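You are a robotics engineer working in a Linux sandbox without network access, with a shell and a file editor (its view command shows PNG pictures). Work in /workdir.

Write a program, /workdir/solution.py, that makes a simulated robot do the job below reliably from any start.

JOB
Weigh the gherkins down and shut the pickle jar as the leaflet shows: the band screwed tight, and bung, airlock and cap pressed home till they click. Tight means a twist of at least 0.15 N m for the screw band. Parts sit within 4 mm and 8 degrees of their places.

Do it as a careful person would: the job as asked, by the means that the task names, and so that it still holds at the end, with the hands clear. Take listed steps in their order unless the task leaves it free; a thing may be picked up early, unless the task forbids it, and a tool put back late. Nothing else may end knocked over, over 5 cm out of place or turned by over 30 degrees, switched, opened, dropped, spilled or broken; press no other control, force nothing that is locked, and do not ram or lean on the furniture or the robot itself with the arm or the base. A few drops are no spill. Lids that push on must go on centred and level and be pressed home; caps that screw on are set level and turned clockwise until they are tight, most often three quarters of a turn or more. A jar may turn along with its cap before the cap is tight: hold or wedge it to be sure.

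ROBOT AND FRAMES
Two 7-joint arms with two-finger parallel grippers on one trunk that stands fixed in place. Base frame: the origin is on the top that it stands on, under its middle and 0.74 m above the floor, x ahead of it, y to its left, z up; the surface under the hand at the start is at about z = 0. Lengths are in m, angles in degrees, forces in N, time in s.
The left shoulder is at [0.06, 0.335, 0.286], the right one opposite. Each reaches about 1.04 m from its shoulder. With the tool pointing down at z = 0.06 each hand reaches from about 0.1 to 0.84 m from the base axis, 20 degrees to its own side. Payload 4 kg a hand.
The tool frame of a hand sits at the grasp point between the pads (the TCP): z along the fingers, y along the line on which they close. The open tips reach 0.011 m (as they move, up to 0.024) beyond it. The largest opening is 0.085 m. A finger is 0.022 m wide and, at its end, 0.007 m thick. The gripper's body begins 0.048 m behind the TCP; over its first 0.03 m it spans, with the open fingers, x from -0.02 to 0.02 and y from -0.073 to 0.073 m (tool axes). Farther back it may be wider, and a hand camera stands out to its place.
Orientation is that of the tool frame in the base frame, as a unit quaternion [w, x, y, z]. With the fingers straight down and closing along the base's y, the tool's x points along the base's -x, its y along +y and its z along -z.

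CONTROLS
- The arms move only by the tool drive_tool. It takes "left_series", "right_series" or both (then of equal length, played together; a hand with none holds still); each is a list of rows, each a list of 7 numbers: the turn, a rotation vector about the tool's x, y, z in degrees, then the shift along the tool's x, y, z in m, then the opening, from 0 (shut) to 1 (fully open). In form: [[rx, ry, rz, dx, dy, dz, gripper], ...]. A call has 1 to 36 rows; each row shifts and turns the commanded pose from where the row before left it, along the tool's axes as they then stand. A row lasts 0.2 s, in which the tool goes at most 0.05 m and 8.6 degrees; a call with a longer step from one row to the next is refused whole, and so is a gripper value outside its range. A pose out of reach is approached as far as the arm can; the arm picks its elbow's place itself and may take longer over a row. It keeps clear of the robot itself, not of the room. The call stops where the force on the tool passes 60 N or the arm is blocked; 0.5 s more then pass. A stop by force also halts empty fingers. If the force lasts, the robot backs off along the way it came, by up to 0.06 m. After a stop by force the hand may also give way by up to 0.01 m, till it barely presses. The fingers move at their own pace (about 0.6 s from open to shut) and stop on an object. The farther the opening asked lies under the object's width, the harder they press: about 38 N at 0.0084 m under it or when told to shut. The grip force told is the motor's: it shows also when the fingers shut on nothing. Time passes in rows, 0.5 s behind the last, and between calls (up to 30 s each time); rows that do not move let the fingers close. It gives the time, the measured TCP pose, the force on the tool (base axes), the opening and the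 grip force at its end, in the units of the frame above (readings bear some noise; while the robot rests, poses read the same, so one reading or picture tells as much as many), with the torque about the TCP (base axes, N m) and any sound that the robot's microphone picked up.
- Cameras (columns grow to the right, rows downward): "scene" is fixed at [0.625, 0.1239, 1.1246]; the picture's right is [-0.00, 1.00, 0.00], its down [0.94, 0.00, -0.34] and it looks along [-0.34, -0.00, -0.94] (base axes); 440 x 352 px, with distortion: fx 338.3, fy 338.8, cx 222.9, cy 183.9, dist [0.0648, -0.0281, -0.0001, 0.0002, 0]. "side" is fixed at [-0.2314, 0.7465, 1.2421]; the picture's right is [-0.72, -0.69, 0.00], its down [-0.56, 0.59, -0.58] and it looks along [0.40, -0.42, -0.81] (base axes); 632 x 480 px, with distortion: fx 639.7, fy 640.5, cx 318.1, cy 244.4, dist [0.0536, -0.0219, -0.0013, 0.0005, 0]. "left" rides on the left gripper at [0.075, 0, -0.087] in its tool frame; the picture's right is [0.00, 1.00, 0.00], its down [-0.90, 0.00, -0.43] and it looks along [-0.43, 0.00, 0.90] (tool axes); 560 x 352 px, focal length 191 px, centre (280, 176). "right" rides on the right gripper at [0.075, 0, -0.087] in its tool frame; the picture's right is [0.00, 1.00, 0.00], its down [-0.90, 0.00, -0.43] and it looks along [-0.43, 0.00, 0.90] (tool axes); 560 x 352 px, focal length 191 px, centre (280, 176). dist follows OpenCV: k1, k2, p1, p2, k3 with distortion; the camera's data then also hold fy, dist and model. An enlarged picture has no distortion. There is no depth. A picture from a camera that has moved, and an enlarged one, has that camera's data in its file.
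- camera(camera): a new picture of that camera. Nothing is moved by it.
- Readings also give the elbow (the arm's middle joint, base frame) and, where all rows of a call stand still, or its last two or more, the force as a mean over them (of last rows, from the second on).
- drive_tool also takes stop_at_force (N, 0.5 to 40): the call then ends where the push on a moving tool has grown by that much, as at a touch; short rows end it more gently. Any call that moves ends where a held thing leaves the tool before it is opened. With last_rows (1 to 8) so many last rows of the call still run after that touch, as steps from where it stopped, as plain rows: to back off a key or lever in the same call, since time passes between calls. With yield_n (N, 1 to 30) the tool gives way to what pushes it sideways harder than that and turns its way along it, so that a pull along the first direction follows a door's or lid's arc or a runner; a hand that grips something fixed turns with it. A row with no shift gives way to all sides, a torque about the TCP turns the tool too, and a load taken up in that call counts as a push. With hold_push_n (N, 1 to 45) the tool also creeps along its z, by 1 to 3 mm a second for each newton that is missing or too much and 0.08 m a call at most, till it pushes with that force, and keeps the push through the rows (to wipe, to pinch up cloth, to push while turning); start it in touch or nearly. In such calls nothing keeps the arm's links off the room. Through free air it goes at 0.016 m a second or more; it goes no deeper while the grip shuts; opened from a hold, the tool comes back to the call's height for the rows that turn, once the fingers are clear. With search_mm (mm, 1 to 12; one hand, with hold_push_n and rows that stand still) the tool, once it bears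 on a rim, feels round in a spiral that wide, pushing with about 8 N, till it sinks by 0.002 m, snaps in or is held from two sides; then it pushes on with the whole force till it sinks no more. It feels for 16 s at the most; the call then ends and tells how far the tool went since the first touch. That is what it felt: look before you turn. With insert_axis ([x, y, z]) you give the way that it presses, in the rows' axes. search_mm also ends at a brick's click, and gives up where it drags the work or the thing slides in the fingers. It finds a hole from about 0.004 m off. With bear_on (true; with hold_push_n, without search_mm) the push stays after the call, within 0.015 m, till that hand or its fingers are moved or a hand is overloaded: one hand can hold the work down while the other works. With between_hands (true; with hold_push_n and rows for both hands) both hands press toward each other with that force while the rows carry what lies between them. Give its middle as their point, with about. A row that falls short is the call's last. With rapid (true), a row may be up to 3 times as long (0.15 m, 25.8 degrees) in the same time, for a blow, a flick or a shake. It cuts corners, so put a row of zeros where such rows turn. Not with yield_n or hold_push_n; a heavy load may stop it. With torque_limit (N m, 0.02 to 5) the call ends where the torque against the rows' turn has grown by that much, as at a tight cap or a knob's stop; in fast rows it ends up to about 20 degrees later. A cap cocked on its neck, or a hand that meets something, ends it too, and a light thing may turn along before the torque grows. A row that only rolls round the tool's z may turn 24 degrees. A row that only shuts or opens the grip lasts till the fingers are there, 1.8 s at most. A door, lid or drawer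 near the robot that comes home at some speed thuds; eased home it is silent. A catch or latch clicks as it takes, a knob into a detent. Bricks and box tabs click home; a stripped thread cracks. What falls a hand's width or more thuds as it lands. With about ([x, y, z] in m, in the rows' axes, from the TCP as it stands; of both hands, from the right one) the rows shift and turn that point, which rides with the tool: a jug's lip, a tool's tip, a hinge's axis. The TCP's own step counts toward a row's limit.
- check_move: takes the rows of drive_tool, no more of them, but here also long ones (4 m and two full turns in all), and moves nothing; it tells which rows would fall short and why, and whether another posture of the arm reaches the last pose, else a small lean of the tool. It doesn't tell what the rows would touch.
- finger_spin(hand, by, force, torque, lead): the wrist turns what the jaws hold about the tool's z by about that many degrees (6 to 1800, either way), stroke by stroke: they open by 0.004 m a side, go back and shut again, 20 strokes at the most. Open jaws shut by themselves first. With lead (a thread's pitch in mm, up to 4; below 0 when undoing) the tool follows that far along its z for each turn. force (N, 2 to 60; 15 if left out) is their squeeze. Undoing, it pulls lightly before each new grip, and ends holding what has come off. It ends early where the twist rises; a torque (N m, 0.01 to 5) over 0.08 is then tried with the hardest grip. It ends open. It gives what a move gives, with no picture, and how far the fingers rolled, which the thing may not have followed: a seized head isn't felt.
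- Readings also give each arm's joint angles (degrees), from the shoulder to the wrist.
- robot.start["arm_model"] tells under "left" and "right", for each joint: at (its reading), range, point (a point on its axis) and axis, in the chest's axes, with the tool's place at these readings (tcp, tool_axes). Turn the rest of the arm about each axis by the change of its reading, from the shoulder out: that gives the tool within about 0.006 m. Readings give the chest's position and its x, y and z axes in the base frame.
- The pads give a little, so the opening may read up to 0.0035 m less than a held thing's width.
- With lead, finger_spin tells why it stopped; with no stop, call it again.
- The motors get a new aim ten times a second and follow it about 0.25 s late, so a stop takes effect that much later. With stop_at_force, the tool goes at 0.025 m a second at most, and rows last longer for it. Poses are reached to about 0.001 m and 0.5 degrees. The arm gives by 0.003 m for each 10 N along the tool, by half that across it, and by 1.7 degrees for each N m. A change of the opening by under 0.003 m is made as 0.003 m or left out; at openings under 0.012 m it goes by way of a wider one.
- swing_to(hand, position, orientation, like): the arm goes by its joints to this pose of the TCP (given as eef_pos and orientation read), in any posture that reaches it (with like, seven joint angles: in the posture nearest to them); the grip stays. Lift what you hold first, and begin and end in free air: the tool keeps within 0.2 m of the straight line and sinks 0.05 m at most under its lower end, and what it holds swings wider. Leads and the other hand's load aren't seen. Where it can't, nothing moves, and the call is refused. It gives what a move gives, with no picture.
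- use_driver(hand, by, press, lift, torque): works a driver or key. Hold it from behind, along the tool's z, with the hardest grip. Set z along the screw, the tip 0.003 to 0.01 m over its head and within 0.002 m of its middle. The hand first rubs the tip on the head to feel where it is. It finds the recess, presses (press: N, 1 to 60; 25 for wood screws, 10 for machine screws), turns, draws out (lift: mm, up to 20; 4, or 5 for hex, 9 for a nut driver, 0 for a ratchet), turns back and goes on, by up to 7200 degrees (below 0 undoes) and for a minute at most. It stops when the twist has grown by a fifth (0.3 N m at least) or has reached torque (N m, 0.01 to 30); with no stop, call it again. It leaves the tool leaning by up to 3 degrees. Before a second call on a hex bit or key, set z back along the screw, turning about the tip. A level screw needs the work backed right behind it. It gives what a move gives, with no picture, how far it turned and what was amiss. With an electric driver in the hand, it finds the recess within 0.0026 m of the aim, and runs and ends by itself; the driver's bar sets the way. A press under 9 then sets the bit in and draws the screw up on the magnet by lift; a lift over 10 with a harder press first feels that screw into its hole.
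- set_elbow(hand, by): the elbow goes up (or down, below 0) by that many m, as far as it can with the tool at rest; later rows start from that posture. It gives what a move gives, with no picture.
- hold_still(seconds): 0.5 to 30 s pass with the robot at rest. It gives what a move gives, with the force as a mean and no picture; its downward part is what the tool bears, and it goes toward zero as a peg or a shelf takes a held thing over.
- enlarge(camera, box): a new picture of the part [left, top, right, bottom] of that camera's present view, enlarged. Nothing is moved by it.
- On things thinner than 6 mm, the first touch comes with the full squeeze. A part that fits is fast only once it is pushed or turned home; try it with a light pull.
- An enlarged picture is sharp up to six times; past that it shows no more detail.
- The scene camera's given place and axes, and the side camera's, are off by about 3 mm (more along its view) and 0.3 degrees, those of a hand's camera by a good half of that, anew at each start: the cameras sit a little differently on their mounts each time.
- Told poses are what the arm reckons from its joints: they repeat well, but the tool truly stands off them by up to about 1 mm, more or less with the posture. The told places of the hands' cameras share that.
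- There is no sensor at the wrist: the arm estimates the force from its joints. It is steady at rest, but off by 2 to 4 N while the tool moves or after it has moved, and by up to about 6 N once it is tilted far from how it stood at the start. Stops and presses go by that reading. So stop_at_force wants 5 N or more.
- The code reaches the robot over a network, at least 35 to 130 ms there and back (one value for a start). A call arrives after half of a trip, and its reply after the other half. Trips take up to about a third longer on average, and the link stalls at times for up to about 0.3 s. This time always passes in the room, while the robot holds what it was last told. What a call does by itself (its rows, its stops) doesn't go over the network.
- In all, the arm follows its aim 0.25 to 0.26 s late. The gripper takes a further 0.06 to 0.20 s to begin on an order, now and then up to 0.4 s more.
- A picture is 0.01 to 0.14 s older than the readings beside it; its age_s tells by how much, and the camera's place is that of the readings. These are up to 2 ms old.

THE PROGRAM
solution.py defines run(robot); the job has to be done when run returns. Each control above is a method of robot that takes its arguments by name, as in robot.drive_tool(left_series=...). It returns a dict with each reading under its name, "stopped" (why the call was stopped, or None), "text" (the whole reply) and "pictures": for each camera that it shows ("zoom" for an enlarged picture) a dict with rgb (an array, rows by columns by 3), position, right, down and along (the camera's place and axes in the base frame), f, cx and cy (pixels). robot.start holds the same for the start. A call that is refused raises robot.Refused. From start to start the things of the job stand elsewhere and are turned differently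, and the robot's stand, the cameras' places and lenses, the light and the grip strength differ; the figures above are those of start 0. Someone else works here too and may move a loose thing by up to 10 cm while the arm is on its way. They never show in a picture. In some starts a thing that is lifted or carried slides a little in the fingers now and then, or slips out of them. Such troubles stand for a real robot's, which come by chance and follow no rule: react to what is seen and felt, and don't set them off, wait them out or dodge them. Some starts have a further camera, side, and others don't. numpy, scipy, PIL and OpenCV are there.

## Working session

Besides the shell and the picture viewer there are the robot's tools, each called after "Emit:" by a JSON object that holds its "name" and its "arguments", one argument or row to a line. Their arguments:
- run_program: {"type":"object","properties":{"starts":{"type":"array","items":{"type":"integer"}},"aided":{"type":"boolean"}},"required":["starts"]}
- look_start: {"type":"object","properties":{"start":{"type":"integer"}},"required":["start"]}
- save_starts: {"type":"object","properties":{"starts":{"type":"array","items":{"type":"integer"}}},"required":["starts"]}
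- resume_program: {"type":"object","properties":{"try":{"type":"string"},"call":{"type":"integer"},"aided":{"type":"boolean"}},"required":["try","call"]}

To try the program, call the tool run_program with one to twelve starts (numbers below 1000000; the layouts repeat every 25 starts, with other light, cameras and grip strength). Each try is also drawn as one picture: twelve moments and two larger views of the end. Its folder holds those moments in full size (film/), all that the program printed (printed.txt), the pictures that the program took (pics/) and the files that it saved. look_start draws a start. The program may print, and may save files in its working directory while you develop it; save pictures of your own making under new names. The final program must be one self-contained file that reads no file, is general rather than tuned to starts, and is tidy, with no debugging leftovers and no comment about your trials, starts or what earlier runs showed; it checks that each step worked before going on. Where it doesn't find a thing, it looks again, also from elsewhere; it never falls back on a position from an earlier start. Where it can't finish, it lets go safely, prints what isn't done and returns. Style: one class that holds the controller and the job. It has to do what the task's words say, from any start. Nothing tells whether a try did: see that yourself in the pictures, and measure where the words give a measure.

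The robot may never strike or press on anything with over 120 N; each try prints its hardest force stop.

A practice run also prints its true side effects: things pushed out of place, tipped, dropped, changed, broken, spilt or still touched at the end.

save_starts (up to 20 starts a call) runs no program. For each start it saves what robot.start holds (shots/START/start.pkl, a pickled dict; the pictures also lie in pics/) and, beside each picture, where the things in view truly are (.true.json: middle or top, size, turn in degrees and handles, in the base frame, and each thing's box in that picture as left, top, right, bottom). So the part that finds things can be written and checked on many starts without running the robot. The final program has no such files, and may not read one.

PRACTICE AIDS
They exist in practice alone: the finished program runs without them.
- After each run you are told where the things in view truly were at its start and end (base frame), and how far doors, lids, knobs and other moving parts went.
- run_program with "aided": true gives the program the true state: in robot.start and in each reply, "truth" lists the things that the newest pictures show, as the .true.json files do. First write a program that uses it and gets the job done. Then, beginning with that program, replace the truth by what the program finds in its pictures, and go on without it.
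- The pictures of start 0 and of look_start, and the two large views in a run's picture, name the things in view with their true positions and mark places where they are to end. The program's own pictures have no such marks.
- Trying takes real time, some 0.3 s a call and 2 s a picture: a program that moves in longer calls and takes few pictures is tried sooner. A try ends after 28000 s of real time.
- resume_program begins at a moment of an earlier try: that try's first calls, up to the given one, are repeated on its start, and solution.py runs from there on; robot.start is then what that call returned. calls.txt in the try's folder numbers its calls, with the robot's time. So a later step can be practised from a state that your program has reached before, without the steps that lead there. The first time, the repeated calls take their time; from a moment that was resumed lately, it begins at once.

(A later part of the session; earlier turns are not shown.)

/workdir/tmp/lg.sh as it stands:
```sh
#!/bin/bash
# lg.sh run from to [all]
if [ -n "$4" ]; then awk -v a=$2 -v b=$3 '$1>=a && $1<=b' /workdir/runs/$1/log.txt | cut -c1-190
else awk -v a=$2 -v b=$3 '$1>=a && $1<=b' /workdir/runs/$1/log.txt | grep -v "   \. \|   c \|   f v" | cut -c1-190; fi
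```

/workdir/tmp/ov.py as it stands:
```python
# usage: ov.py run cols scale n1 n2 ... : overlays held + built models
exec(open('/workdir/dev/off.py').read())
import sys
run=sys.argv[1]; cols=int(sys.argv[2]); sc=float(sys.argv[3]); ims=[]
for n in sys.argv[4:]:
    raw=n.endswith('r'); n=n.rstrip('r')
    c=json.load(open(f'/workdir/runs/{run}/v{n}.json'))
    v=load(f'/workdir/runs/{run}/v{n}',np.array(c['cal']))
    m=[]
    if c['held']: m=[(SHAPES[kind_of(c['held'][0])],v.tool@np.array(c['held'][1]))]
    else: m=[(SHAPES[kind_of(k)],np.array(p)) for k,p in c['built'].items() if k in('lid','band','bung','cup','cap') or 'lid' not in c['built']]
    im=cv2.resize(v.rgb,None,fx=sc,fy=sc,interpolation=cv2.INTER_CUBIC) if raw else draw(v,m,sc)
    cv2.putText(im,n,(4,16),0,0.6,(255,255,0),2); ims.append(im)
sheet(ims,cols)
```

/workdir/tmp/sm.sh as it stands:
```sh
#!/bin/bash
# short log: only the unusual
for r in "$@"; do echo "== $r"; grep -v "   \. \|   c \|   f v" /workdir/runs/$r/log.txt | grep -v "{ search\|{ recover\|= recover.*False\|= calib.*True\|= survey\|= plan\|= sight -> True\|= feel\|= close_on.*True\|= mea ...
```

Emit:
{"name": "run_program", "arguments": {
  "starts": [80,91,92,93,94,100,101,102,104,105,107,111],
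  "aided": false
}}

```text
start 80: the program ran to its end; ended at 1098 s after 712 calls; force stops 0; side effects: none; picture: runs/068_start80/film.png
truly, at the start (base frame, m): pressing grid middle [0.223, 0.13, 0.018], turned 48.0 degrees; marble weight middle [0.494, 0.386, 0.016], turned -6.0 degrees; marble weight middle [0.338, 0.403, 0.016], turned -173.0 degrees; rubber seal middle [0.24, -0.406, 0.002], turned -155.0 degrees; jar lid middle [0.405, -0.195, 0.013], turned -90.0 degrees; airlock float middle [0.187, -0.078, 0.022], turned -69.0 degrees; screw band middle [0.443, -0.365, 0.023], turned -95.0 degrees; rubber bung middle [0.144, 0.314, 0.011], turned -76.0 degrees; airlock cup middle [0.496, 0.263, 0.018], turned -53.0 degrees; airlock cap middle [0.301, 0.303, 0.012], turned -51.0 degrees; pickle jar middle [0.29, -0.05, 0.088], turned -90.0 degrees; leaflet middle [0.614, -0.024, 0.133], turned -95.0 degrees; seal holder middle [0.235, -0.22, 0.006], turned -45.0 degrees; airlock holder middle [0.38, 0.12, 0.01], turned -90.0 degrees
truly, at the end (base frame, m): pressing grid middle [0.293, -0.038, 0.144], turned 5.0 degrees; marble weight middle [0.287, -0.066, 0.146], turned -101.0 degrees; marble weight middle [0.298, -0.009, 0.146], turned 79.0 degrees; rubber seal middle [0.293, -0.038, 0.174], turned -129.0 degrees; jar lid middle [0.292, -0.038, 0.18], turned -73.0 degrees; airlock float middle [0.264, -0.086, 0.199], turned -52.0 degrees; screw band middle [0.292, -0.037, 0.181], turned -156.0 degrees; rubber bung middle [0.292, -0.038, 0.192], turned -65.0 degrees; airlock cup middle [0.277, -0.066, 0.206], turned 42.0 degrees; airlock cap middle [0.301, 0.303, 0.012], turned -51.0 degrees
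Stopped: the float was not found within reach
Not done: float, cap

start 91: the program ran to its end; ended at 783 s after 521 calls; force stops 0; side effects: none; picture: runs/068_start91/film.png
truly, at the start (base frame, m): pressing grid middle [0.134, 0.087, 0.018], turned 76.0 degrees; marble weight middle [0.475, 0.222, 0.016], turned 116.0 degrees; marble weight middle [0.454, 0.072, 0.016], turned -175.0 degrees; rubber seal middle [0.233, -0.312, 0.01], turned -66.0 degrees; jar lid middle [0.455, -0.266, 0.013], turned -107.0 degrees; airlock float middle [0.45, -0.011, 0.022], turned 5.0 degrees; screw band middle [0.412, -0.523, 0.023], turned -124.0 degrees; rubber bung middle [0.28, 0.335, 0.011], turned 30.0 degrees; airlock cup middle [0.277, 0.128, 0.018], turned -168.0 degrees; airlock cap middle [0.098, 0.222, 0.012], turned -131.0 degrees; leaflet middle [0.664, -0.05, 0.133], turned -90.0 degrees; airlock holder middle [0.38, 0.07, 0.01], turned -90.0 degrees; pickle jar middle [0.29, -0.1, 0.088], turned -90.0 degrees; seal holder middle [0.241, -0.276, 0.006], turned -11.0 degrees
truly, at the end (base frame, m): pressing grid middle [0.292, -0.092, 0.144], turned 41.0 degrees; marble weight middle [0.293, -0.065, 0.146], turned 87.0 degrees; marble weight middle [0.289, -0.12, 0.146], turned -94.0 degrees; rubber seal middle [0.293, -0.094, 0.174], turned -96.0 degrees; jar lid middle [0.291, -0.094, 0.18], turned -82.0 degrees; airlock float middle [0.292, -0.093, 0.235], turned 6.0 degrees; screw band middle [0.291, -0.093, 0.181], turned -149.0 degrees; rubber bung middle [0.291, -0.094, 0.192], turned 14.0 degrees; airlock cup middle [0.291, -0.094, 0.217], turned 128.0 degrees; airlock cap middle [0.292, -0.093, 0.251], turned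 -57.0 degrees
The gherkins are weighed down and the jar is shut.

start 92: the program ran to its end; ended at 776 s after 524 calls; force stops 0; side effects: none; picture: runs/068_start92/film.png
truly, at the start (base frame, m): pressing grid middle [0.215, 0.253, 0.018], turned -18.0 degrees; marble weight middle [0.458, 0.485, 0.016], turned -6.0 degrees; marble weight middle [0.543, 0.297, 0.016], turned 154.0 degrees; rubber seal middle [0.264, -0.307, 0.002], turned 17.0 degrees; jar lid middle [0.493, -0.166, 0.013], turned -70.0 degrees; airlock float middle [0.471, 0.009, 0.022], turned 46.0 degrees; screw band middle [0.503, -0.373, 0.023], turned 178.0 degrees; rubber bung middle [0.211, 0.384, 0.011], turned -67.0 degrees; airlock cup middle [0.527, 0.171, 0.018], turned -10.0 degrees; airlock cap middle [0.348, 0.264, 0.012], turned -32.0 degrees; airlock holder middle [0.43, 0.17, 0.01], turned -90.0 degrees; pickle jar middle [0.34, 0.0, 0.088], turned -90.0 degrees; seal holder middle [0.285, -0.17, 0.006], turned -45.0 degrees; leaflet middle [0.715, -0.016, 0.133], turned -91.0 degrees
truly, at the end (base frame, m): pressing grid middle [0.343, 0.0, 0.144], turned -50.0 degrees; marble weight middle [0.341, -0.027, 0.146], turned -92.0 degrees; marble weight middle [0.343, 0.029, 0.146], turned 89.0 degrees; rubber seal middle [0.341, 0.0, 0.174], turned 31.0 degrees; jar lid middle [0.341, 0.0, 0.18], turned -41.0 degrees; airlock float middle [0.341, 0.0, 0.235], turned 32.0 degrees; screw band middle [0.341, 0.001, 0.181], turned 168.0 degrees; rubber bung middle [0.341, 0.0, 0.191], turned -47.0 degrees; airlock cup middle [0.341, 0.0, 0.217], turned 58.0 degrees; airlock cap middle [0.341, 0.0, 0.251], turned -62.0 degrees
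The gherkins are weighed down and the jar is shut.

start 93: the program ran to its end; ended at 824 s after 539 calls; force stops 0; side effects: none; picture: runs/068_start93/film.png
truly, at the start (base frame, m): pressing grid middle [0.172, 0.111, 0.018], turned 130.0 degrees; marble weight middle [0.55, 0.327, 0.016], turned -103.0 degrees; marble weight middle [0.226, 0.409, 0.016], turned -13.0 degrees; rubber seal middle [0.228, -0.285, 0.002], turned 64.0 degrees; jar lid middle [0.512, -0.085, 0.013], turned 113.0 degrees; airlock float middle [0.304, 0.188, 0.022], turned -164.0 degrees; screw band middle [0.468, -0.425, 0.023], turned 95.0 degrees; rubber bung middle [0.137, 0.262, 0.011], turned 178.0 degrees; airlock cup middle [0.408, 0.293, 0.018], turned -61.0 degrees; airlock cap middle [0.407, 0.474, 0.012], turned -21.0 degrees; pickle jar middle [0.34, 0.0, 0.088], turned -90.0 degrees; airlock holder middle [0.43, 0.17, 0.01], turned -90.0 degrees; seal holder middle [0.285, -0.17, 0.006], turned -45.0 degrees
truly, at the end (base frame, m): pressing grid middle [0.339, 0.001, 0.144], turned 103.0 degrees; marble weight middle [0.338, 0.028, 0.146], turned 93.0 degrees; marble weight middle [0.34, -0.028, 0.146], turned -87.0 degrees; rubber seal middle [0.34, 0.0, 0.174], turned 67.0 degrees; jar lid middle [0.339, 0.0, 0.18], turned 131.0 degrees; airlock float middle [0.339, 0.0, 0.235], turned -149.0 degrees; screw band middle [0.339, 0.0, 0.181], turned -143.0 degrees; rubber bung middle [0.339, 0.0, 0.191], turned -133.0 degrees; airlock cup middle [0.339, 0.0, 0.217], turned -151.0 degrees; airlock cap middle [0.339, 0.0, 0.251], turned -81.0 degrees
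The gherkins are weighed down and the jar is shut.

start 94: the program ran to its end; ended at 832 s after 546 calls; force stops 0; side effects: none; picture: runs/068_start94/film.png
truly, at the start (base frame, m): pressing grid middle [0.283, 0.308, 0.018], turned -175.0 degrees; marble weight middle [0.432, 0.147, 0.016], turned 94.0 degrees; marble weight middle [0.309, 0.425, 0.016], turned 79.0 degrees; rubber seal middle [0.22, -0.204, 0.002], turned -96.0 degrees; jar lid middle [0.417, -0.067, 0.013], turned -91.0 degrees; airlock float middle [0.478, 0.096, 0.022], turned -144.0 degrees; screw band middle [0.454, -0.296, 0.023], turned 29.0 degrees; rubber bung middle [0.272, 0.224, 0.011], turned -7.0 degrees; airlock cup middle [0.193, 0.459, 0.018], turned 112.0 degrees; airlock cap middle [0.222, 0.556, 0.012], turned 23.0 degrees; pickle jar middle [0.29, 0.1, 0.088], turned -90.0 degrees; leaflet middle [0.635, 0.04, 0.133], turned -95.0 degrees; seal holder middle [0.235, -0.07, 0.006], turned -45.0 degrees; airlock holder middle [0.38, 0.27, 0.01], turned -90.0 degrees
truly, at the end (base frame, m): pressing grid middle [0.286, 0.106, 0.144], turned 120.0 degrees; marble weight middle [0.283, 0.076, 0.146], turned -96.0 degrees; marble weight middle [0.289, 0.132, 0.146], turned 84.0 degrees; rubber seal middle [0.287, 0.105, 0.174], turned 4.0 degrees; jar lid middle [0.287, 0.106, 0.18], turned -66.0 degrees; airlock float middle [0.288, 0.106, 0.235], turned -157.0 degrees; screw band middle [0.287, 0.105, 0.181], turned 60.0 degrees; rubber bung middle [0.287, 0.106, 0.192], turned -61.0 degrees; airlock cup middle [0.288, 0.106, 0.217], turned 44.0 degrees; airlock cap middle [0.288, 0.106, 0.251], turned 54.0 degrees
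The gherkins are weighed down and the jar is shut.

start 100: the program ran to its end; ended at 753 s after 506 calls; force stops 0; side effects: none; picture: runs/068_start100/film.png
truly, at the start (base frame, m): pressing grid middle [0.203, 0.29, 0.018], turned 108.0 degrees; marble weight middle [0.522, 0.323, 0.016], turned -157.0 degrees; marble weight middle [0.287, 0.504, 0.016], turned 6.0 degrees; rubber seal middle [0.162, -0.144, 0.002], turned 178.0 degrees; jar lid middle [0.479, -0.124, 0.013], turned 178.0 degrees; airlock float middle [0.194, 0.18, 0.022], turned 2.0 degrees; screw band middle [0.359, -0.322, 0.023], turned -98.0 degrees; rubber bung middle [0.485, 0.158, 0.011], turned -22.0 degrees; airlock cup middle [0.392, 0.485, 0.018], turned -101.0 degrees; airlock cap middle [0.184, 0.085, 0.012], turned -88.0 degrees; pickle jar middle [0.34, 0.1, 0.088], turned -90.0 degrees; seal holder middle [0.285, -0.07, 0.006], turned -45.0 degrees; airlock holder middle [0.43, 0.27, 0.01], turned -90.0 degrees; leaflet middle [0.68, -0.001, 0.133], turned -94.0 degrees
truly, at the end (base frame, m): pressing grid middle [0.338, 0.11, 0.144], turned 98.0 degrees; marble weight middle [0.344, 0.138, 0.146], turned 80.0 degrees; marble weight middle [0.334, 0.083, 0.146], turned -100.0 degrees; rubber seal middle [0.337, 0.111, 0.174], turned 167.0 degrees; jar lid middle [0.337, 0.109, 0.18], turned -166.0 degrees; airlock float middle [0.337, 0.11, 0.235], turned -15.0 degrees; screw band middle [0.337, 0.11, 0.181], turned 42.0 degrees; rubber bung middle [0.337, 0.109, 0.192], turned -68.0 degrees; airlock cup middle [0.337, 0.109, 0.217], turned -160.0 degrees; airlock cap middle [0.338, 0.109, 0.251], turned -103.0 degrees
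The gherkins are weighed down and the jar is shut.

start 101: the program ran to its end; ended at 740 s after 508 calls; force stops 0; side effects: none; picture: runs/068_start101/film.png
truly, at the start (base frame, m): pressing grid middle [0.312, 0.506, 0.018], turned -46.0 degrees; marble weight middle [0.524, 0.259, 0.016], turned 73.0 degrees; marble weight middle [0.189, 0.209, 0.016], turned 34.0 degrees; rubber seal middle [0.224, -0.184, 0.009], turned 79.0 degrees; jar lid middle [0.487, -0.096, 0.013], turned -89.0 degrees; airlock float middle [0.457, 0.359, 0.022], turned -6.0 degrees; screw band middle [0.454, -0.404, 0.023], turned -33.0 degrees; rubber bung middle [0.507, 0.099, 0.011], turned 124.0 degrees; airlock cup middle [0.194, 0.069, 0.018], turned 154.0 degrees; airlock cap middle [0.309, 0.267, 0.012], turned -12.0 degrees; pickle jar middle [0.34, 0.0, 0.088], turned -90.0 degrees; leaflet middle [0.683, -0.024, 0.133], turned -87.0 degrees; airlock holder middle [0.43, 0.17, 0.01], turned -90.0 degrees; seal holder middle [0.27, -0.162, 0.006], turned -69.0 degrees
truly, at the end (base frame, m): pressing grid middle [0.341, 0.001, 0.144], turned -104.0 degrees; marble weight middle [0.341, -0.028, 0.146], turned -89.0 degrees; marble weight middle [0.341, 0.027, 0.146], turned 90.0 degrees; jar lid middle [0.34, 0.0, 0.18], turned -75.0 degrees; airlock float middle [0.341, 0.0, 0.235], turned -54.0 degrees; screw band middle [0.34, 0.0, 0.181], turned -11.0 degrees; rubber bung middle [0.34, 0.0, 0.191], turned 110.0 degrees; airlock cup middle [0.34, 0.0, 0.217], turned 59.0 degrees; airlock cap middle [0.34, 0.0, 0.251], turned -42.0 degrees
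The gherkins are weighed down and the jar is shut.

start 102: the program ran to its end; ended at 739 s after 498 calls; force stops 0; side effects: none; picture: runs/068_start102/film.png
truly, at the start (base frame, m): pressing grid middle [0.227, 0.095, 0.018], turned 90.0 degrees; marble weight middle [0.302, 0.393, 0.016], turned -105.0 degrees; marble weight middle [0.362, 0.254, 0.016], turned 168.0 degrees; rubber seal middle [0.214, -0.279, 0.009], turned 77.0 degrees; jar lid middle [0.455, -0.195, 0.013], turned -90.0 degrees; airlock float middle [0.172, 0.271, 0.022], turned -111.0 degrees; screw band middle [0.582, -0.351, 0.023], turned -170.0 degrees; rubber bung middle [0.235, 0.212, 0.011], turned 69.0 degrees; airlock cup middle [0.475, 0.027, 0.018], turned 50.0 degrees; airlock cap middle [0.355, 0.149, 0.012], turned -34.0 degrees; pickle jar middle [0.34, -0.05, 0.088], turned -90.0 degrees; airlock holder middle [0.43, 0.12, 0.01], turned -90.0 degrees; seal holder middle [0.283, -0.237, 0.006], turned -69.0 degrees; leaflet middle [0.658, 0.052, 0.133], turned -92.0 degrees
truly, at the end (base frame, m): pressing grid middle [0.34, -0.048, 0.144], turned 74.0 degrees; marble weight middle [0.34, -0.022, 0.146], turned 88.0 degrees; marble weight middle [0.339, -0.077, 0.146], turned -92.0 degrees; rubber seal middle [0.34, -0.051, 0.174], turned 45.0 degrees; jar lid middle [0.339, -0.05, 0.18], turned -62.0 degrees; airlock float middle [0.339, -0.05, 0.235], turned -81.0 degrees; screw band middle [0.34, -0.05, 0.181], turned -145.0 degrees; rubber bung middle [0.339, -0.05, 0.192], turned 25.0 degrees; airlock cup middle [0.339, -0.051, 0.217], turned 89.0 degrees; airlock cap middle [0.339, -0.051, 0.251], turned -73.0 degrees
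The gherkins are weighed down and the jar is shut.

start 104: the program ran to its end; ended at 820 s after 530 calls; force stops 0; side effects: none; picture: runs/068_start104/film.png
truly, at the start (base frame, m): pressing grid middle [0.311, -0.166, 0.018], turned -132.0 degrees; marble weight middle [0.175, 0.267, 0.016], turned 136.0 degrees; marble weight middle [0.357, -0.035, 0.016], turned -24.0 degrees; rubber seal middle [0.684, -0.014, 0.014], turned 160.0 degrees; jar lid middle [0.66, 0.163, 0.013], turned 4.0 degrees; airlock float middle [0.281, -0.006, 0.022], turned 168.0 degrees; screw band middle [0.944, 0.049, 0.023], turned -66.0 degrees; rubber bung middle [0.36, 0.313, 0.011], turned 106.0 degrees; airlock cup middle [0.031, 0.109, 0.018], turned -155.0 degrees; airlock cap middle [0.172, 0.079, 0.012], turned 60.0 degrees; leaflet middle [0.612, 0.389, 0.133], turned 1.0 degrees; pickle jar middle [0.5, 0.04, 0.088], turned 0.0 degrees; airlock holder middle [0.33, 0.13, 0.01], turned 0.0 degrees
truly, at the end (base frame, m): pressing grid middle [0.501, 0.046, 0.144], turned 161.0 degrees; marble weight middle [0.474, 0.051, 0.146], turned 173.0 degrees; marble weight middle [0.53, 0.043, 0.146], turned -8.0 degrees; rubber seal middle [0.499, 0.047, 0.174], turned -163.0 degrees; jar lid middle [0.499, 0.048, 0.18], turned -18.0 degrees; airlock float middle [0.498, 0.047, 0.235], turned -162.0 degrees; screw band middle [0.5, 0.047, 0.181], turned -151.0 degrees; rubber bung middle [0.499, 0.048, 0.191], turned 78.0 degrees; airlock cup middle [0.499, 0.048, 0.217], turned 146.0 degrees; airlock cap middle [0.499, 0.048, 0.251], turned 31.0 degrees
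The gherkins are weighed down and the jar is shut.

start 105: the program ran to its end; ended at 753 s after 522 calls; force stops 0; side effects: none; picture: runs/068_start105/film.png
truly, at the start (base frame, m): pressing grid middle [0.224, 0.13, 0.018], turned 48.0 degrees; marble weight middle [0.494, 0.386, 0.016], turned -6.0 degrees; marble weight middle [0.338, 0.403, 0.016], turned -173.0 degrees; rubber seal middle [0.239, -0.406, 0.002], turned -155.0 degrees; jar lid middle [0.405, -0.195, 0.013], turned -90.0 degrees; airlock float middle [0.187, -0.078, 0.022], turned -69.0 degrees; screw band middle [0.443, -0.365, 0.023], turned -95.0 degrees; rubber bung middle [0.144, 0.314, 0.011], turned -76.0 degrees; airlock cup middle [0.496, 0.263, 0.018], turned -53.0 degrees; airlock cap middle [0.301, 0.303, 0.012], turned -51.0 degrees; airlock holder middle [0.38, 0.12, 0.01], turned -90.0 degrees; pickle jar middle [0.29, -0.05, 0.088], turned -90.0 degrees; leaflet middle [0.614, -0.024, 0.133], turned -95.0 degrees; seal holder middle [0.235, -0.22, 0.006], turned -45.0 degrees
truly, at the end (base frame, m): pressing grid middle [0.296, -0.039, 0.144], turned 5.0 degrees; marble weight middle [0.291, -0.066, 0.146], turned -100.0 degrees; marble weight middle [0.301, -0.011, 0.146], turned 79.0 degrees; rubber seal middle [0.296, -0.037, 0.174], turned -125.0 degrees; jar lid middle [0.295, -0.037, 0.18], turned -72.0 degrees; airlock float middle [0.296, -0.036, 0.235], turned -8.0 degrees; screw band middle [0.295, -0.038, 0.181], turned -154.0 degrees; rubber bung middle [0.295, -0.037, 0.191], turned -66.0 degrees; airlock cup middle [0.295, -0.037, 0.217], turned -141.0 degrees; airlock cap middle [0.295, -0.037, 0.251], turned -96.0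 degrees
The gherkins are weighed down and the jar is shut.

start 107: the program ran to its end; ended at 754 s after 508 calls; force stops 0; side effects: none; picture: runs/068_start107/film.png
truly, at the start (base frame, m): pressing grid middle [0.151, 0.161, 0.018], turned -142.0 degrees; marble weight middle [0.351, 0.368, 0.016], turned 173.0 degrees; marble weight middle [0.598, 0.342, 0.016], turned 130.0 degrees; rubber seal middle [0.298, -0.217, 0.002], turned 56.0 degrees; jar lid middle [0.495, -0.013, 0.013], turned -96.0 degrees; airlock float middle [0.164, 0.338, 0.022], turned 15.0 degrees; screw band middle [0.503, -0.323, 0.023], turned -78.0 degrees; rubber bung middle [0.461, 0.09, 0.011], turned 73.0 degrees; airlock cup middle [0.493, 0.159, 0.018], turned -72.0 degrees; airlock cap middle [0.436, 0.399, 0.012], turned -45.0 degrees; pickle jar middle [0.34, 0.1, 0.088], turned -90.0 degrees; seal holder middle [0.285, -0.07, 0.006], turned -45.0 degrees; airlock holder middle [0.43, 0.27, 0.01], turned -90.0 degrees; leaflet middle [0.705, 0.033, 0.133], turned -94.0 degrees
truly, at the end (base frame, m): pressing grid middle [0.339, 0.106, 0.144], turned -180.0 degrees; marble weight middle [0.343, 0.134, 0.146], turned 83.0 degrees; marble weight middle [0.337, 0.079, 0.146], turned -97.0 degrees; rubber seal middle [0.34, 0.106, 0.174], turned 19.0 degrees; jar lid middle [0.339, 0.106, 0.18], turned -104.0 degrees; airlock float middle [0.339, 0.107, 0.235], turned 60.0 degrees; screw band middle [0.339, 0.107, 0.181], turned 43.0 degrees; rubber bung middle [0.339, 0.106, 0.191], turned 70.0 degrees; airlock cup middle [0.339, 0.106, 0.217], turned 169.0 degrees; airlock cap middle [0.339, 0.106, 0.251], turned -104.0 degrees
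The gherkins are weighed down and the jar is shut.

start 111: the program ran to its end; ended at 732 s after 502 calls; force stops 0; side effects: none; picture: runs/068_start111/film.png
truly, at the start (base frame, m): pressing grid middle [0.519, 0.035, 0.018], turned 5.0 degrees; marble weight middle [0.526, 0.187, 0.016], turned 27.0 degrees; marble weight middle [0.35, 0.337, 0.016], turned 8.0 degrees; rubber seal middle [0.244, -0.217, 0.012], turned 103.0 degrees; jar lid middle [0.5, -0.113, 0.013], turned -104.0 degrees; airlock float middle [0.277, 0.238, 0.022], turned 43.0 degrees; screw band middle [0.434, -0.41, 0.023], turned -114.0 degrees; rubber bung middle [0.485, 0.383, 0.011], turned 116.0 degrees; airlock cup middle [0.349, 0.147, 0.018], turned 68.0 degrees; airlock cap middle [0.208, 0.126, 0.012], turned 68.0 degrees; pickle jar middle [0.34, 0.0, 0.088], turned -90.0 degrees; seal holder middle [0.254, -0.193, 0.006], turned -52.0 degrees; airlock holder middle [0.43, 0.17, 0.01], turned -90.0 degrees; leaflet middle [0.708, 0.088, 0.133], turned -89.0 degrees
truly, at the end (base frame, m): pressing grid middle [0.342, 0.0, 0.144], turned -19.0 degrees; marble weight middle [0.347, 0.029, 0.146], turned 83.0 degrees; marble weight middle [0.338, -0.026, 0.146], turned -97.0 degrees; rubber seal middle [0.342, 0.0, 0.174], turned 138.0 degrees; jar lid middle [0.342, 0.0, 0.18], turned -98.0 degrees; airlock float middle [0.341, 0.0, 0.235], turned 59.0 degrees; screw band middle [0.341, 0.0, 0.181], turned 161.0 degrees; rubber bung middle [0.342, 0.0, 0.191], turned 72.0 degrees; airlock cup middle [0.342, 0.0, 0.217], turned 59.0 degrees; airlock cap middle [0.342, 0.0, 0.251], turned 38.0 degrees
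The gherkins are weighed down and the jar is shut.
```

```bash
cd /workdir; tmp/sm.sh 068_start80 | cut -c1-200; n=$(grep "{ fit_part cup" runs/068_start80/log.txt | awk '{print $1}'); tmp/lg.sh 068_start80 $((n+12)) $((n+125)) a | grep -v "   c " | sed 's/  */ /g' | cut -c1-150 | head -150
```

```text
== 068_start80
43:grid 76:weight1 107:weight2 137:seal 175:lid 208:band (119.6,False) (218.9,False) (43.17,True) 352:bung 
 382     >> drive_tool ['heard: pop']
392:cup 431:float 
 469   = inspect left float -> None 
 478    = search_jar float -> None 
 535   = search float -> None (226.0,-138.0,0.0 y0 t0.0)
 542    = measure left float -> False (226.0,-138.0,0.0 y0 t0.0)
 552     = search_jar float -> None 
 558    = search float -> None (252.0,-114.0,0.0 y0 t0.0)
 565    = measure left float -> False (252.0,-114.0,0.0 y0 t0.0)
 576     = search_jar float -> None 
 582    = search float -> None (196.0,-120.0,0.0 y0 t0.0)
 589    = measure left float -> False (196.0,-120.0,0.0 y0 t0.0)
 599     = search_jar float -> None 
 605    = search float -> None (290.0,-136.0,0.0 y0 t0.0)
 610    = measure right float -> False (290.0,-136.0,0.0 y0 t0.0)
 620     = search_jar float -> None 
 626    = search float -> None (150.0,-92.0,0.0 y0 t0.0)
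 632    = measure left float -> False (150.0,-92.0,0.0 y0 t0.0)
 639    = search float -> None (348.0,-170.0,0.0 y0 t0.0)
 644    = measure right float -> False (348.0,-170.0,0.0 y0 t0.0)
 653     = search_jar float -> None 
 712  END ['grid', 'weight 1', 'weight 2', 'seal', 'lid', 'band', 'bung', 'cup'] t 1098.1 cpu 117.596759612
 405 f v405 [1.0, 0.4, 0.4, 0.4, 0.6, 0.7] su 0.64 [-2.9 0.1 -0.7 -0.1 0.6 0.4]
 405 f v405 [0.4, 0.4, 4.0, 0.4, 1.0, 0.7] su 0.46 [-0.2 0.2 -7.2 -0. 0.3 0.3]
 405 f v405 [5.0, 0.4, 5.0, 0.6, 8.0, 1.0] su 0.74 [-2.5 0.1 -1.3 -0.1 0.7 0.6]
 405 = measure_hold -> None cup(486.7,238.1,45.2 y73 t85.0)
 405 = pick cup -> True 
 405 { lower cup
 406 . swing l (399.7,12.3,330.7 y-149 t124.3) F [-0.1 1.2 -1.7] w33.3/31 [-75 26 0 93 53 84 57]
 407 . swing l (239.9,12.4,271.0 y-149 t124.2) F [-0.7 0.4 0.3] w33.3/31 [-96 30 1 101 42 89 38]
 409 f v409 [3.0, 3.0, 0.5, 0.0, 0.0, 3.0] su 0.74 [ 0.9 0.9 -0.1 0. 0. 0.1]
 409 f v409 [1.2, 1.2, 0.0, 0.0, 0.0, 0.0] su 0.00 [0. 0. 0. 0. 0. 0.]
 409 = sight -> True (292.7,-36.4,0.0 y0 t0.0)
 410 . swing l (283.9,-41.3,264.4 y-149 t124.2) F [-0.6 1.8 -2. ] w33.3/31 [-91 36 2 91 45 89 44]
 412 f v412 [1.0, 0.4, 0.4, 0.4, 0.6, 0.7] su 0.60 [-0.9 -0.2 -0.2 0. 0.2 -0. ]
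 412 f v412 [0.4, 0.4, 4.0, 0.4, 1.0, 0.7] su 0.62 [ 0.1 -0.2 -1. 0. 0.2 -0. ]
 412 f v412 [5.0, 0.4, 5.0, 0.6, 8.0, 1.0] su 0.71 [ 0.3 -0. -0.2 0.1 5.6 -0.5]
 412 = measure_hold -> None cup(290.8,-37.1,227.4 y30 t5.7)
 413 . drive l (283.2,-41.8,250.8 y-149 t118.6) F [ 0.5 0. -1.2] w33.3/30 Mz0.17
 414 . drive l (283.4,-41.8,243.6 y-150 t118.1) F [ 1.1 1.6 -1.9] w33.3/31 Mz0.06
 415 . drive l (283.1,-41.4,245.0 y-150 t118.7) F [ 0.3 0. -3. ] w33.3/31 Mz0.25
 416 >> drive_tool ['heard: snap']
 416 . drive l (282.9,-42.2,236.3 y-149 t118.8) F [ 0. -0.8 -1.8] w33.3/31 STOP Mz0.23
 417 . drive l (282.8,-41.9,227.4 y-149 t119.1) F [-2. -2.9 -0.1] w33.3/31 STOP Mz0.12
 418 . drive l (282.7,-42.4,224.8 y-150 t118.7) F [-0.5 -1.3 0.8] w33.3/31 STOP Mz-0.08
 419 . drive l (282.7,-42.4,224.7 y-150 t118.7) F [-0.3 -0.9 0.9] w33.3/31 STOP Mz0.05
 419 = feel left -> 0.006342 (293.0,-36.3,188.2 y30 t0.1)
 419 = lower cup -> True 
 420 . drive l (282.6,-42.6,224.6 y-150 t118.4) F [ 0.6 -2.2 0.8] w33.3/19 Mz0.07
 421 . drive l (283.3,-40.8,224.3 y-150 t117.9) F [ 0.4 1.3 -0.1] w54.4/0 Mz-0.27
 422 . drive l (245.6,-63.0,247.9 y-150 t118.0) F [ 0.9 1.4 -1.7] w54.4/0 Mz0.13
 422 { press left cup 1
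 423 . swing l (297.1,28.9,449.1 y-150 t118.3) F [ 0.7 1. -0.1] w54.4/0 [-91 19 2 87 53 106 61]
 424 . swing l (293.6,-35.6,296.9 y-45 t179.7) F [-1. 0.6 -1.2] w54.4/0 [-58 18 1 87 0 75 -12]
 425 . drive l (293.5,-35.6,296.8 y-45 t179.7) F [-1.5 0.9 -1.3] w25.5/0 Mz0.10
 426 . drive l (293.8,-35.1,287.6 y-45 t179.6) F [ 0.5 0.3 -1.1] w25.5/0 Mz0.11
 427 . drive l (293.9,-35.9,272.2 y-45 t179.9) F [ 1.8 -0.4 1.3] w25.5/0 STOP Mz0.22
 428 . drive l (293.7,-35.6,272.1 y-45 t179.9) F [1.6 0.7 1.6] w25.5/0 STOP Mz0.14
 428 = feel left -> 0.004233 
 429 . drive l (293.1,-37.4,270.3 y-45 t179.2) F [-0.2 0.4 14. ] w26.6/4 Mz0.09
 430 . drive l (293.9,-36.2,271.6 y-45 t179.4) F [-0.6 1.6 6.3] w25.9/1 Mz-0.02
 431 . drive l (293.5,-34.9,293.4 y-45 t179.5) F [-0.1 -1.2 -0.6] w25.5/0 Mz-0.02
 431 = press left cup -> True 
 431 = fit_part cup -> None 
 431 { fit_part float
 431 { pick float
 431 = plan float -> (11.14,left,212) 
 432 . drive l (293.6,-34.8,292.9 y-45 t179.4) F [-0.4 -1.2 -0.5] w84.7/0 Mz-0.02
 433 . swing l (160.3,-59.6,281.5 y-145 t171.9) F [2. 0. 0.] w84.7/0 [-77 12 -6 98 10 67 60]
 434 . swing l (173.5,-85.7,131.8 y-150 t169.9) F [ 0.4 0.1 -0.3] w84.7/0 [-79 31 -3 101 14 52 59]
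 436 f v436 [4.0, 4.0, 0.5, 0.3, 0.3, 0.0] su 0.92 [ 1. 1.2 0.1 0. -0. 0. ]
 436 = measure left float -> True (187.0,-76.8,0.1 y-0 t0.0)
 436 = plan float -> (11.1,left,113) 
 437 . drive l (173.7,-85.5,131.8 y-150 t169.9) F [ 0.2 0.8 -0.4] w26.3/0 Mz0.24
 438 . swing l (173.0,-80.9,132.0 y-165 t169.9) F [ 1. -0.1 -0.5] w26.3/0 [-80 29 -3 105 15 49 72]
 439 . drive l (181.1,-77.8,88.5 y-165 t169.9) F [ 0. 0. -1.3] w26.3/0 Mz0.18
 440 . drive l (185.7,-76.5,58.2 y-165 t169.9) F [-2.2 0.1 -1.1] w26.3/0 Mz0.01
 440 = feel left -> 0.0007125 
 441 . drive l (185.6,-76.5,58.2 y-165 t169.7) F [-1.2 0. -0.3] w11.8/31 Mz-0.05
 441 = close_on left -> True 
 442 . drive l (185.7,-76.8,88.9 y-165 t169.9) F [-0.6 0. -0.5] w11.8/30 Mz0.12
 444 f v444 [1.0, 0.4, 0.4, 0.4, 0.6, 0.7] su 0.81 [-0.1 0.6 -0. 0.1 -0.1 0. ]
 444 f v444 [0.4, 0.4, 4.0, 0.4, 1.0, 0.7] su 0.82 [ 0. 0.6 -0.1 0.1 -0.2 0. ]
 444 f v444 [5.0, 0.4, 5.0, 0.6, 8.0, 1.0] su 0.81 [ 0.1 0.7 -0.3 0.2 -0.3 0. ]
 444 = measure_hold -> None float(186.9,-75.9,30.3 y-0 t0.1)
 444 = pick float -> True 
 444 { lower float
 445 . swing l (160.4,-59.5,281.6 y-145 t171.9) F [ 0.7 0. -0.1] w11.8/31 [-78 12 -4 98 9 67 60]
 446 . swing l (249.9,19.2,293.0 y-105 t169.7) F [-0.8 -0.1 -1.4] w11.8/31 [-62 15 -2 93 7 80 39]
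 448 f v448 [3.0, 3.0, 0.5, 0.0, 0.0, 3.0] su 0.90 [-0.7 -0.1 -0.1 0. 0. 0. ]
 448 = sight -> True (292.0,-36.5,0.0 y0 t0.0)
 449 . swing l (248.1,14.4,352.7 y-105 t169.8) F [ 1.3 -0.6 -1.2] w11.8/31 [-62 13 -3 84 7 91 40]
 450 . swing l (293.9,-36.5,331.0 y-105 t169.8) F [ 1.4 1.7 -0.2] w11.8/31 [-61 23 -2 74 8 91 42]
 452 f v452 [1.0, 0.4, 0.4, 0.4, 0.6, 0.7] su 0.85 [-0.6 -0. -0.1 0.3 0.2 -0.2]
 452 f v452 [0.4, 0.4, 4.0, 0.4, 1.0, 0.7] su 0.81 [-0.2 -0.1 -0.6 0.3 -0. 0. ]
 452 f v452 [5.0, 0.4, 5.0, 0.6, 8.0, 1.0] su 0.86 [-1.1 0.1 0.5 0.5 0.7 -0.2]
 452 = measure_hold -> None float(293.1,-34.9,272.9 y60 t0.2)
 453 . drive l (293.4,-37.9,317.8 y-105 t169.8) F [-2. -0.8 -1.6] w11.8/31 Mz0.09
 454 . drive l (293.2,-37.3,310.8 y-105 t169.8) F [ 0. -0.2 -1.8] w11.8/31 Mz0.26
 455 . drive l (293.2,-37.1,311.3 y-105 t169.4) F [ 0.6 -0.1 -0.7] w11.8/31 Mz0.25
 456 . drive l (292.7,-38.6,311.3 y-105 t169.7) F [0.5 1.3 0.6] w11.8/31 Mz0.27
 457 . drive l (292.9,-37.1,311.1 y-105 t169.9) F [ 1.4 -0.1 -0.4] w11.8/31 Mz0.05
 458 . drive l (292.5,-38.0,271.7 y-105 t169.6) F [0.6 0.7 1.2] w11.8/31 STOP Mz0.16
 459 . drive l (293.1,-38.2,271.9 y-105 t169.6) F [-0.1 0.3 0.8] w11.8/31 STOP Mz0.23
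 459 = feel left -> 0.004988 (293.0,-36.0,214.0 y60 t0.1)
 459 = lower float -> True 
 460 . drive l (293.0,-38.2,271.9 y-105 t169.6) F [ 0.2 0.3 -0.1] w11.8/18 Mz0.24
 461 . drive l (292.8,-38.2,272.1 y-105 t169.5) F [ 0.3 0.7 -1.1] w16.6/0 Mz0.18
 462 . drive l (292.5,-38.2,321.7 y-105 t169.6) F [-0.2 -1.7 -1.3] w16.6/0 Mz0.07
 463 . drive l (292.6,-38.2,321.3 y-105 t169.6) F [-0.1 -1.6 -0.9] w84.7/0 Mz0.07
 464 . swing l (302.7,-1.4,291.1 y-105 t169.6) F [ 2.1 -1. -1.6] w84.7/0 [-60 20 1 85 7 82 45]
 466 f v466 [1.0, 1.0, 0.5, 0.0, 0.0, 1.0] su 0.82 [0.3 0. 0. 0. 0. 0.1]
 466 = sight -> True (292.3,-36.5,0.0 y0 t0.0)
 466 f v466 [2.0, 2.0, 2.0, 2.0, 2.0, 0.0] su 0.05 [ 0.3 1.6 1. -0.5 0.1 0. ]
 467 . swing l (253.1,33.1,385.4 y-60 t179.7) F [-0.7 0.7 -1.1] w84.7/0 [-58 5 2 87 0 88 4]
 469 f v469 [1.0, 1.0, 0.5, 0.0, 0.0, 1.0] su 0.90 [-0.2 0. 0. 0. 0. -0.1]
 469 = sight -> True (292.0,-36.5,0.0 y0 t0.0)
 469 f v469 [2.0, 2.0, 2.0, 2.0, 2.0, 0.0] su 0.33 [ 0.3 1. 0. -0.3 0.6 0. ]
 469 = inspect left float -> None 
 469 { search float
 470 . swing l (227.1,335.1,516.7 y-4 t159.8) F [ 0.6 -0.3 0.8] w84.7/0 [ 0 -30 1 90 0 100 5]
 471 . drive r (227.9,-334.6,516.6 y-32 t160.1) F [ 0.1 -2.4 -1.4] w85.1/0 Mz0.16
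 472 . swing r (239.4,-56.7,282.9 y60 t179.8) F [ 0. -2. 0.] w85.1/0 [ 56 5 1 106 0 69 -4]
 475 . drive r (239.7,-56.9,283.1 y60 t179.8) F [-0.1 -2. -0.1] w85.1/0 Mz0.04
 476 . swing r (311.2,-48.2,283.7 y30 t179.9) F [-0.1 -1.7 -2.4] w85.1/0 [48 11 0 98 0 70 18]
 478 f v478 [4.0, 4.0, 8.0, 10.0, 10.0, 10.0] su 0.23 [ 0.8 -1.8 7.3 -7.5 2.3 1.1]
 478 f v478 [2.0, 2.0, 4.0, 4.0, 4.0, 4.0] su 0.27 [-0.9 -0. -0.3 -0.4 1.3 -0.4]
 478 f v478 [4.0, 4.0, 8.0, 10.0, 10.0, 10.0] su 0.27 [-1.2 -0.5 5.4 -1.8 1.1 -0.3]
 478 f v478 [2.0, 2.0, 4.0, 4.0, 4.0, 4.0] su 0.33 [-0.4 -0.1 0.7 -0.4 0.9 0.1]
 478 f v478 [4.0, 4.0, 8.0, 10.0, 10.0, 10.0] su 0.34 [-4.7 -1.8 6.5 6.3 -4.9 -1.8]
 478 f v478 [2.0, 2.0, 4.0, 4.0, 4.0, 4.0] su 0.38 [-0.4 -0. -0. 0.4 -0.2 -0.1]
 478 f v478 [4.0, 4.0, 8.0, 10.0, 10.0, 10.0] su 0.19 [ 3.1 -3.5 -4.8 -1.3 1.5 0.7]
 478 f v478 [2.0, 2.0, 4.0, 4.0, 4.0, 4.0] su 0.22 [ 0.5 -0.1 -0.8 -0.2 0.1 0.3]
 478 f v478 [4.0, 4.0, 8.0, 10.0, 10.0, 10.0] su 0.19 [ 1.3 -4.5 -8.5 -1.8 1.7 -1.5]
 478 f v478 [2.0, 2.0, 4.0, 4.0, 4.0, 4.0] su 0.24 [ 0.1 -0.9 -1.6 -0.1 0. -0.3]
 478 f v478 [4.0, 4.0, 8.0, 10.0, 10.0, 10.0] su 0.45 [ 1.4 0.4 -9.1 -0.2 0.2 7.4]
 478 f v478 [2.0, 2.0, 4.0, 4.0, 4.0, 4.0] su 0.46 [-0.1 -0. -0.2 -0.1 0.1 0.9]
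 478 f v478 [4.0, 4.0, 8.0, 10.0, 10.0, 10.0] su 0.18 [ 0.7 -3.5 -6.5 -4.3 -0.9 -3. ]
 478 f v478 [2.0, 2.0, 4.0, 4.0, 4.0, 4.0] su 0.21 [-0.2 -0.9 -0.9 -0.8 -0.2 -0.6]
 478 f v478 [4.0, 4.0, 8.0, 10.0, 10.0, 10.0] su 0.34 [ 2.4 2.7 -6.4 -2.4 -3.1 -3.1]
 478 f v478 [2.0, 2.0, 4.0, 4.0, 4.0, 4.0] su 0.35 [ 0.1 0.1 -0.1 -0. 0. 0.1]
 478 f v478 [4.0, 4.0, 8.0, 10.0, 10.0, 10.0] su 0.33 [-2.7 3.1 5.5 -3.4 3.8 -1.7]
 478 f v478 [2.0, 2.0, 4.0, 4.0, 4.0, 4.0] su 0.35 [ 0.1 0.2 0.8 -0.6 0.5 -0.5]
 478 f v478 [4.0, 4.0, 8.0, 10.0, 10.0, 10.0] su 0.28 [ 1.9 -4.2 -4. -2.8 3.4 -0.7]
 478 f v478 [2.0, 2.0, 4.0, 4.0, 4.0, 4.0] su 0.29 [ 0.1 -0.6 -1.6 -0.4 0.5 0.1]
 478 f v478 [4.0, 4.0, 8.0, 10.0, 10.0, 10.0] su 0.32 [-0.8 -1.4 4. -0.4 -6.4 3.6]
 478 f v478 [2.0, 2.0, 4.0, 4.0, 4.0, 4.0] su 0.32 [-0.2 -0.1 0.4 -0.2 -0.9 0.6]
 478 f v478 [4.0, 4.0, 8.0, 10.0, 10.0, 10.0] su 0.26 [ 0.8 -0.7 -6.7 -2.6 -0.9 7.1]
 478 f v478 [2.0, 2.0, 4.0, 4.0, 4.0, 4.0] su 0.30 [-0.1 -0.4 -0.5 -0.1 -0.2 0.5]
 478 f v478 [4.0, 4.0, 8.0, 10.0, 10.0, 10.0] su 0.33 [ 0.1 3.2 0.4 -1. 3.6 -0. ]
 478 f v478 [2.0, 2.0, 4.0, 4.0, 4.0, 4.0] su 0.37 [ 0. 0.2 0.2 0.1 0. -0. ]
 478 f v478 [4.0, 4.0, 8.0, 10.0, 10.0, 10.0] su 0.21 [ 4.7 1. 4.6 -9.8 3.4 -3.1]
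 478 f v478 [2.0, 2.0, 4.0, 4.0, 4.0, 4.0] su 0.25 [ 0.5 0.6 0.7 -0.7 0.3 -0.2]
 478 f v478 [4.0, 4.0, 8.0, 10.0, 10.0, 10.0] su 0.28 [-0.8 -1.6 2.7 2.5 -1.6 2.9]
 478 f v478 [2.0, 2.0, 4.0, 4.0, 4.0, 4.0] su 0.25 [ 0.1 -0.4 0.4 0.1 -0. -0. ]
 478 f v478 [4.0, 4.0, 8.0, 10.0, 10.0, 10.0] su 0.24 [2.3 2.5 4.7 0.8 6.3 0.1]
 478 f v478 [2.0, 2.0, 4.0, 4.0, 4.0, 4.0] su 0.23 [ 0.2 0.3 0.6 -0.2 0.3 -0. ]
 478 f v478 [4.0, 4.0, 8.0, 10.0, 10.0, 10.0] su 0.25 [-0. -0.6 -2.1 0.2 -1.5 5.3]
 478 f v478 [2.0, 2.0, 4.0, 4.0, 4.0, 4.0] su 0.24 [-0.2 -0. -0.2 0. -0.2 0.4]
 478 = search_jar float -> None 
 479 . drive r (311.3,-48.2,283.7 y30 t179.9) F [ 0. -1.6 -2.4] w85.1/0 Mz0.01
 480 . swing r (282.2,-53.9,471.1 y60 t179.9) F [ 1.4 -2.7 -1. ] w85.1/0 [ 51 7 0 69 0 104 -9]
 484 . swing r (227.2,-335.1,516.8 y10 t159.9) F [ 0.7 -2.1 0.8] w85.1/0 [ 0 -30 -2 90 0 100 -10]
 485 . swing l (164.9,199.7,371.9 y0 t179.7) F [ 0.6 -0.4 -1.3] w84.7/0 [-49 -21 -1 110 0 90 -50]
 489 . swing l (229.9,379.7,368.8 y-0 t177.1) F [ 1.3 -0.8 -0.7] w84.7/0 [ 16 -21 2 111 0 87 17]
 493 . swing l (408.7,239.3,388.9 y-0 t155.0) F [ 0.6 -1.9 0.5] w84.7/0 [-21 -10 -1 106 10 62 -25]
 497 . swing l (499.1,59.1,386.5 y-0 t150.1) F [ 0.6 0.4 -0.9] w84.7/0 [-42 11 -2 87 23 61 -51]
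 501 . swing l (227.3,335.3,516.6 y53 t159.9) F [ 0.4 0.4 -0.5] w84.7/0 [ -2 -30 2 90 1 100 -51]
 502 . swing r (165.3,-200.6,372.4 y0 t180.0) F [ 0.9 -2.4 -0.9] w85.1/0 [ 49 -20 1 110 0 90 50]
 506 . swing r (229.8,-380.4,368.5 y-0 t177.0) F [ 1.3 -1.7 -2.1] w85.1/0 [-15 -21 -2 111 0 87 -17]
 510 . swing r (408.7,-239.1,388.6 y0 t154.9) F [ 0.4 -4.3 -0.7] w85.1/0 [ 21 -10 1 106 -10 61 25]
 514 . swing r (499.1,-60.3,386.4 y0 t150.0) F [ 0. -2.8 -0.8] w85.1/0 [ 42 11 2 87 -23 61 51]
```

```bash
cd /workdir; tmp/lg.sh 068_start80 362 393 a | grep -v "   c \|   f v" | sed 's/  */ /g' | cut -c1-150; python tmp/ov.py 068_start80 4 0.7 409r 412 448r 452 466r 469r 474r 478r
```

```text
 362 . drive l (149.9,312.5,36.6 y-15 t140.2) F [0.8 2. 0.3] w19.2/10 Mz0.10
 362 = close_on left -> True 
 363 . drive l (150.4,312.8,66.5 y-15 t139.9) F [ 2. 1. -2.] w20.0/7 Mz0.31
 365 = measure_hold -> None bung(143.2,314.4,29.8 y-0 t0.6)
 365 = pick bung -> True 
 365 { lower bung
 366 . swing l (237.8,297.3,174.1 y-15 t140.1) F [-0.5 1. -1. ] w20.0/7 [-12 27 0 116 2 77 2]
 367 . swing l (278.1,8.1,278.8 y15 t140.4) F [0.2 0.2 0.8] w20.0/8 [-32 30 -2 86 -28 93 -43]
 369 = sight -> True (291.7,-37.4,0.0 y-0 t0.0)
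 370 . swing l (299.8,-34.2,254.9 y15 t140.2) F [0.1 0.4 0. ] w20.0/8 [-34 36 -2 79 -29 92 -46]
 372 = measure_hold -> None bung(293.8,-36.0,217.6 y30 t0.8)
 373 . drive l (298.4,-35.1,241.7 y15 t140.9) F [ 0.9 0.7 -1.6] w25.5/30 Mz0.00
 374 . drive l (298.8,-34.7,235.7 y15 t141.5) F [ 0.8 2. -0.2] w25.9/31 Mz0.14
 375 . drive l (297.7,-34.8,234.7 y15 t141.0) F [0.7 1.7 0.2] w25.9/31 Mz0.13
 376 . drive l (298.8,-34.4,235.7 y15 t141.0) F [1. 1.3 0.2] w25.9/31 Mz0.05
 377 . drive l (296.9,-35.2,235.4 y15 t141.0) F [ 1.8 2. -0.2] w25.9/31 Mz0.02
 378 . drive l (296.8,-35.7,227.9 y15 t140.9) F [ 0.6 -1. 0.3] w25.5/31 STOP Mz-0.05
 379 . drive l (297.9,-35.0,217.6 y15 t140.9) F [-0.9 0.5 1.7] w25.5/31 STOP Mz0.19
 380 . drive l (297.9,-35.2,217.6 y15 t141.2) F [0.1 1. 0.9] w25.5/31 STOP Mz0.16
 380 = feel left -> 0.004339 (292.6,-36.9,180.3 y30 t0.2)
 380 = lower bung -> True 
 381 >> drive_tool ['heard: snap']
 381 . drive l (297.9,-35.0,217.6 y15 t141.0) F [-0.8 -1.1 0.8] w25.9/8 Mz0.19
 382 >> drive_tool ['heard: pop']
 382 . drive l (298.0,-33.9,217.7 y15 t141.1) F [ 0.3 1.9 -1.9] w40.3/0 Mz0.16
 383 . drive l (298.6,-33.9,268.0 y15 t141.3) F [ 1.2 0.2 -0.5] w40.3/0 Mz0.01
 383 { press left bung 0
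 384 . swing l (299.3,-28.0,298.1 y15 t141.3) F [-0.8 1.7 -0.2] w40.3/0 [-35 33 -1 76 -29 97 -48]
 385 . swing l (292.7,-36.6,251.7 y-45 t180.0) F [ 0.8 -1.2 -0.4] w40.3/0 [-57 20 -1 92 0 68 -13]
 386 . drive l (292.7,-36.5,251.6 y-45 t180.0) F [ 0.3 -0.7 -0.6] w0.0/21 Mz0.12
 387 . drive l (292.2,-35.7,241.9 y-45 t180.0) F [1.3 0.3 0.6] w0.0/21 Mz0.25
 388 . drive l (293.4,-36.9,226.2 y-45 t180.0) F [-0.3 -0.4 0.3] w0.0/21 STOP Mz0.04
 389 . drive l (293.5,-36.7,226.3 y-45 t179.8) F [ 0.3 -0.9 -0.7] w0.0/21 STOP Mz0.12
 389 = feel left -> 0.004155 
 390 . drive l (293.4,-37.1,226.2 y-45 t179.9) F [-2.4 3.8 14.8] w0.0/21 Mz0.02
 391 . drive l (293.3,-36.8,226.2 y-45 t179.9) F [-0.3 1.3 5.2] w0.0/22 Mz-0.05
 392 . drive l (293.1,-36.4,248.4 y-45 t179.9) F [0.5 0. 0.8] w0.0/21 Mz0.13
 392 = press left bung -> True 
 392 = fit_part bung -> None 
 392 { fit_part cup
 392 { pick cup
 392 = plan cup -> (7.544,left,18) 
 393 . drive l (293.2,-36.6,248.9 y-45 t179.9) F [ 0.5 -0.2 0.8] w85.1/0 Mz0.09
```

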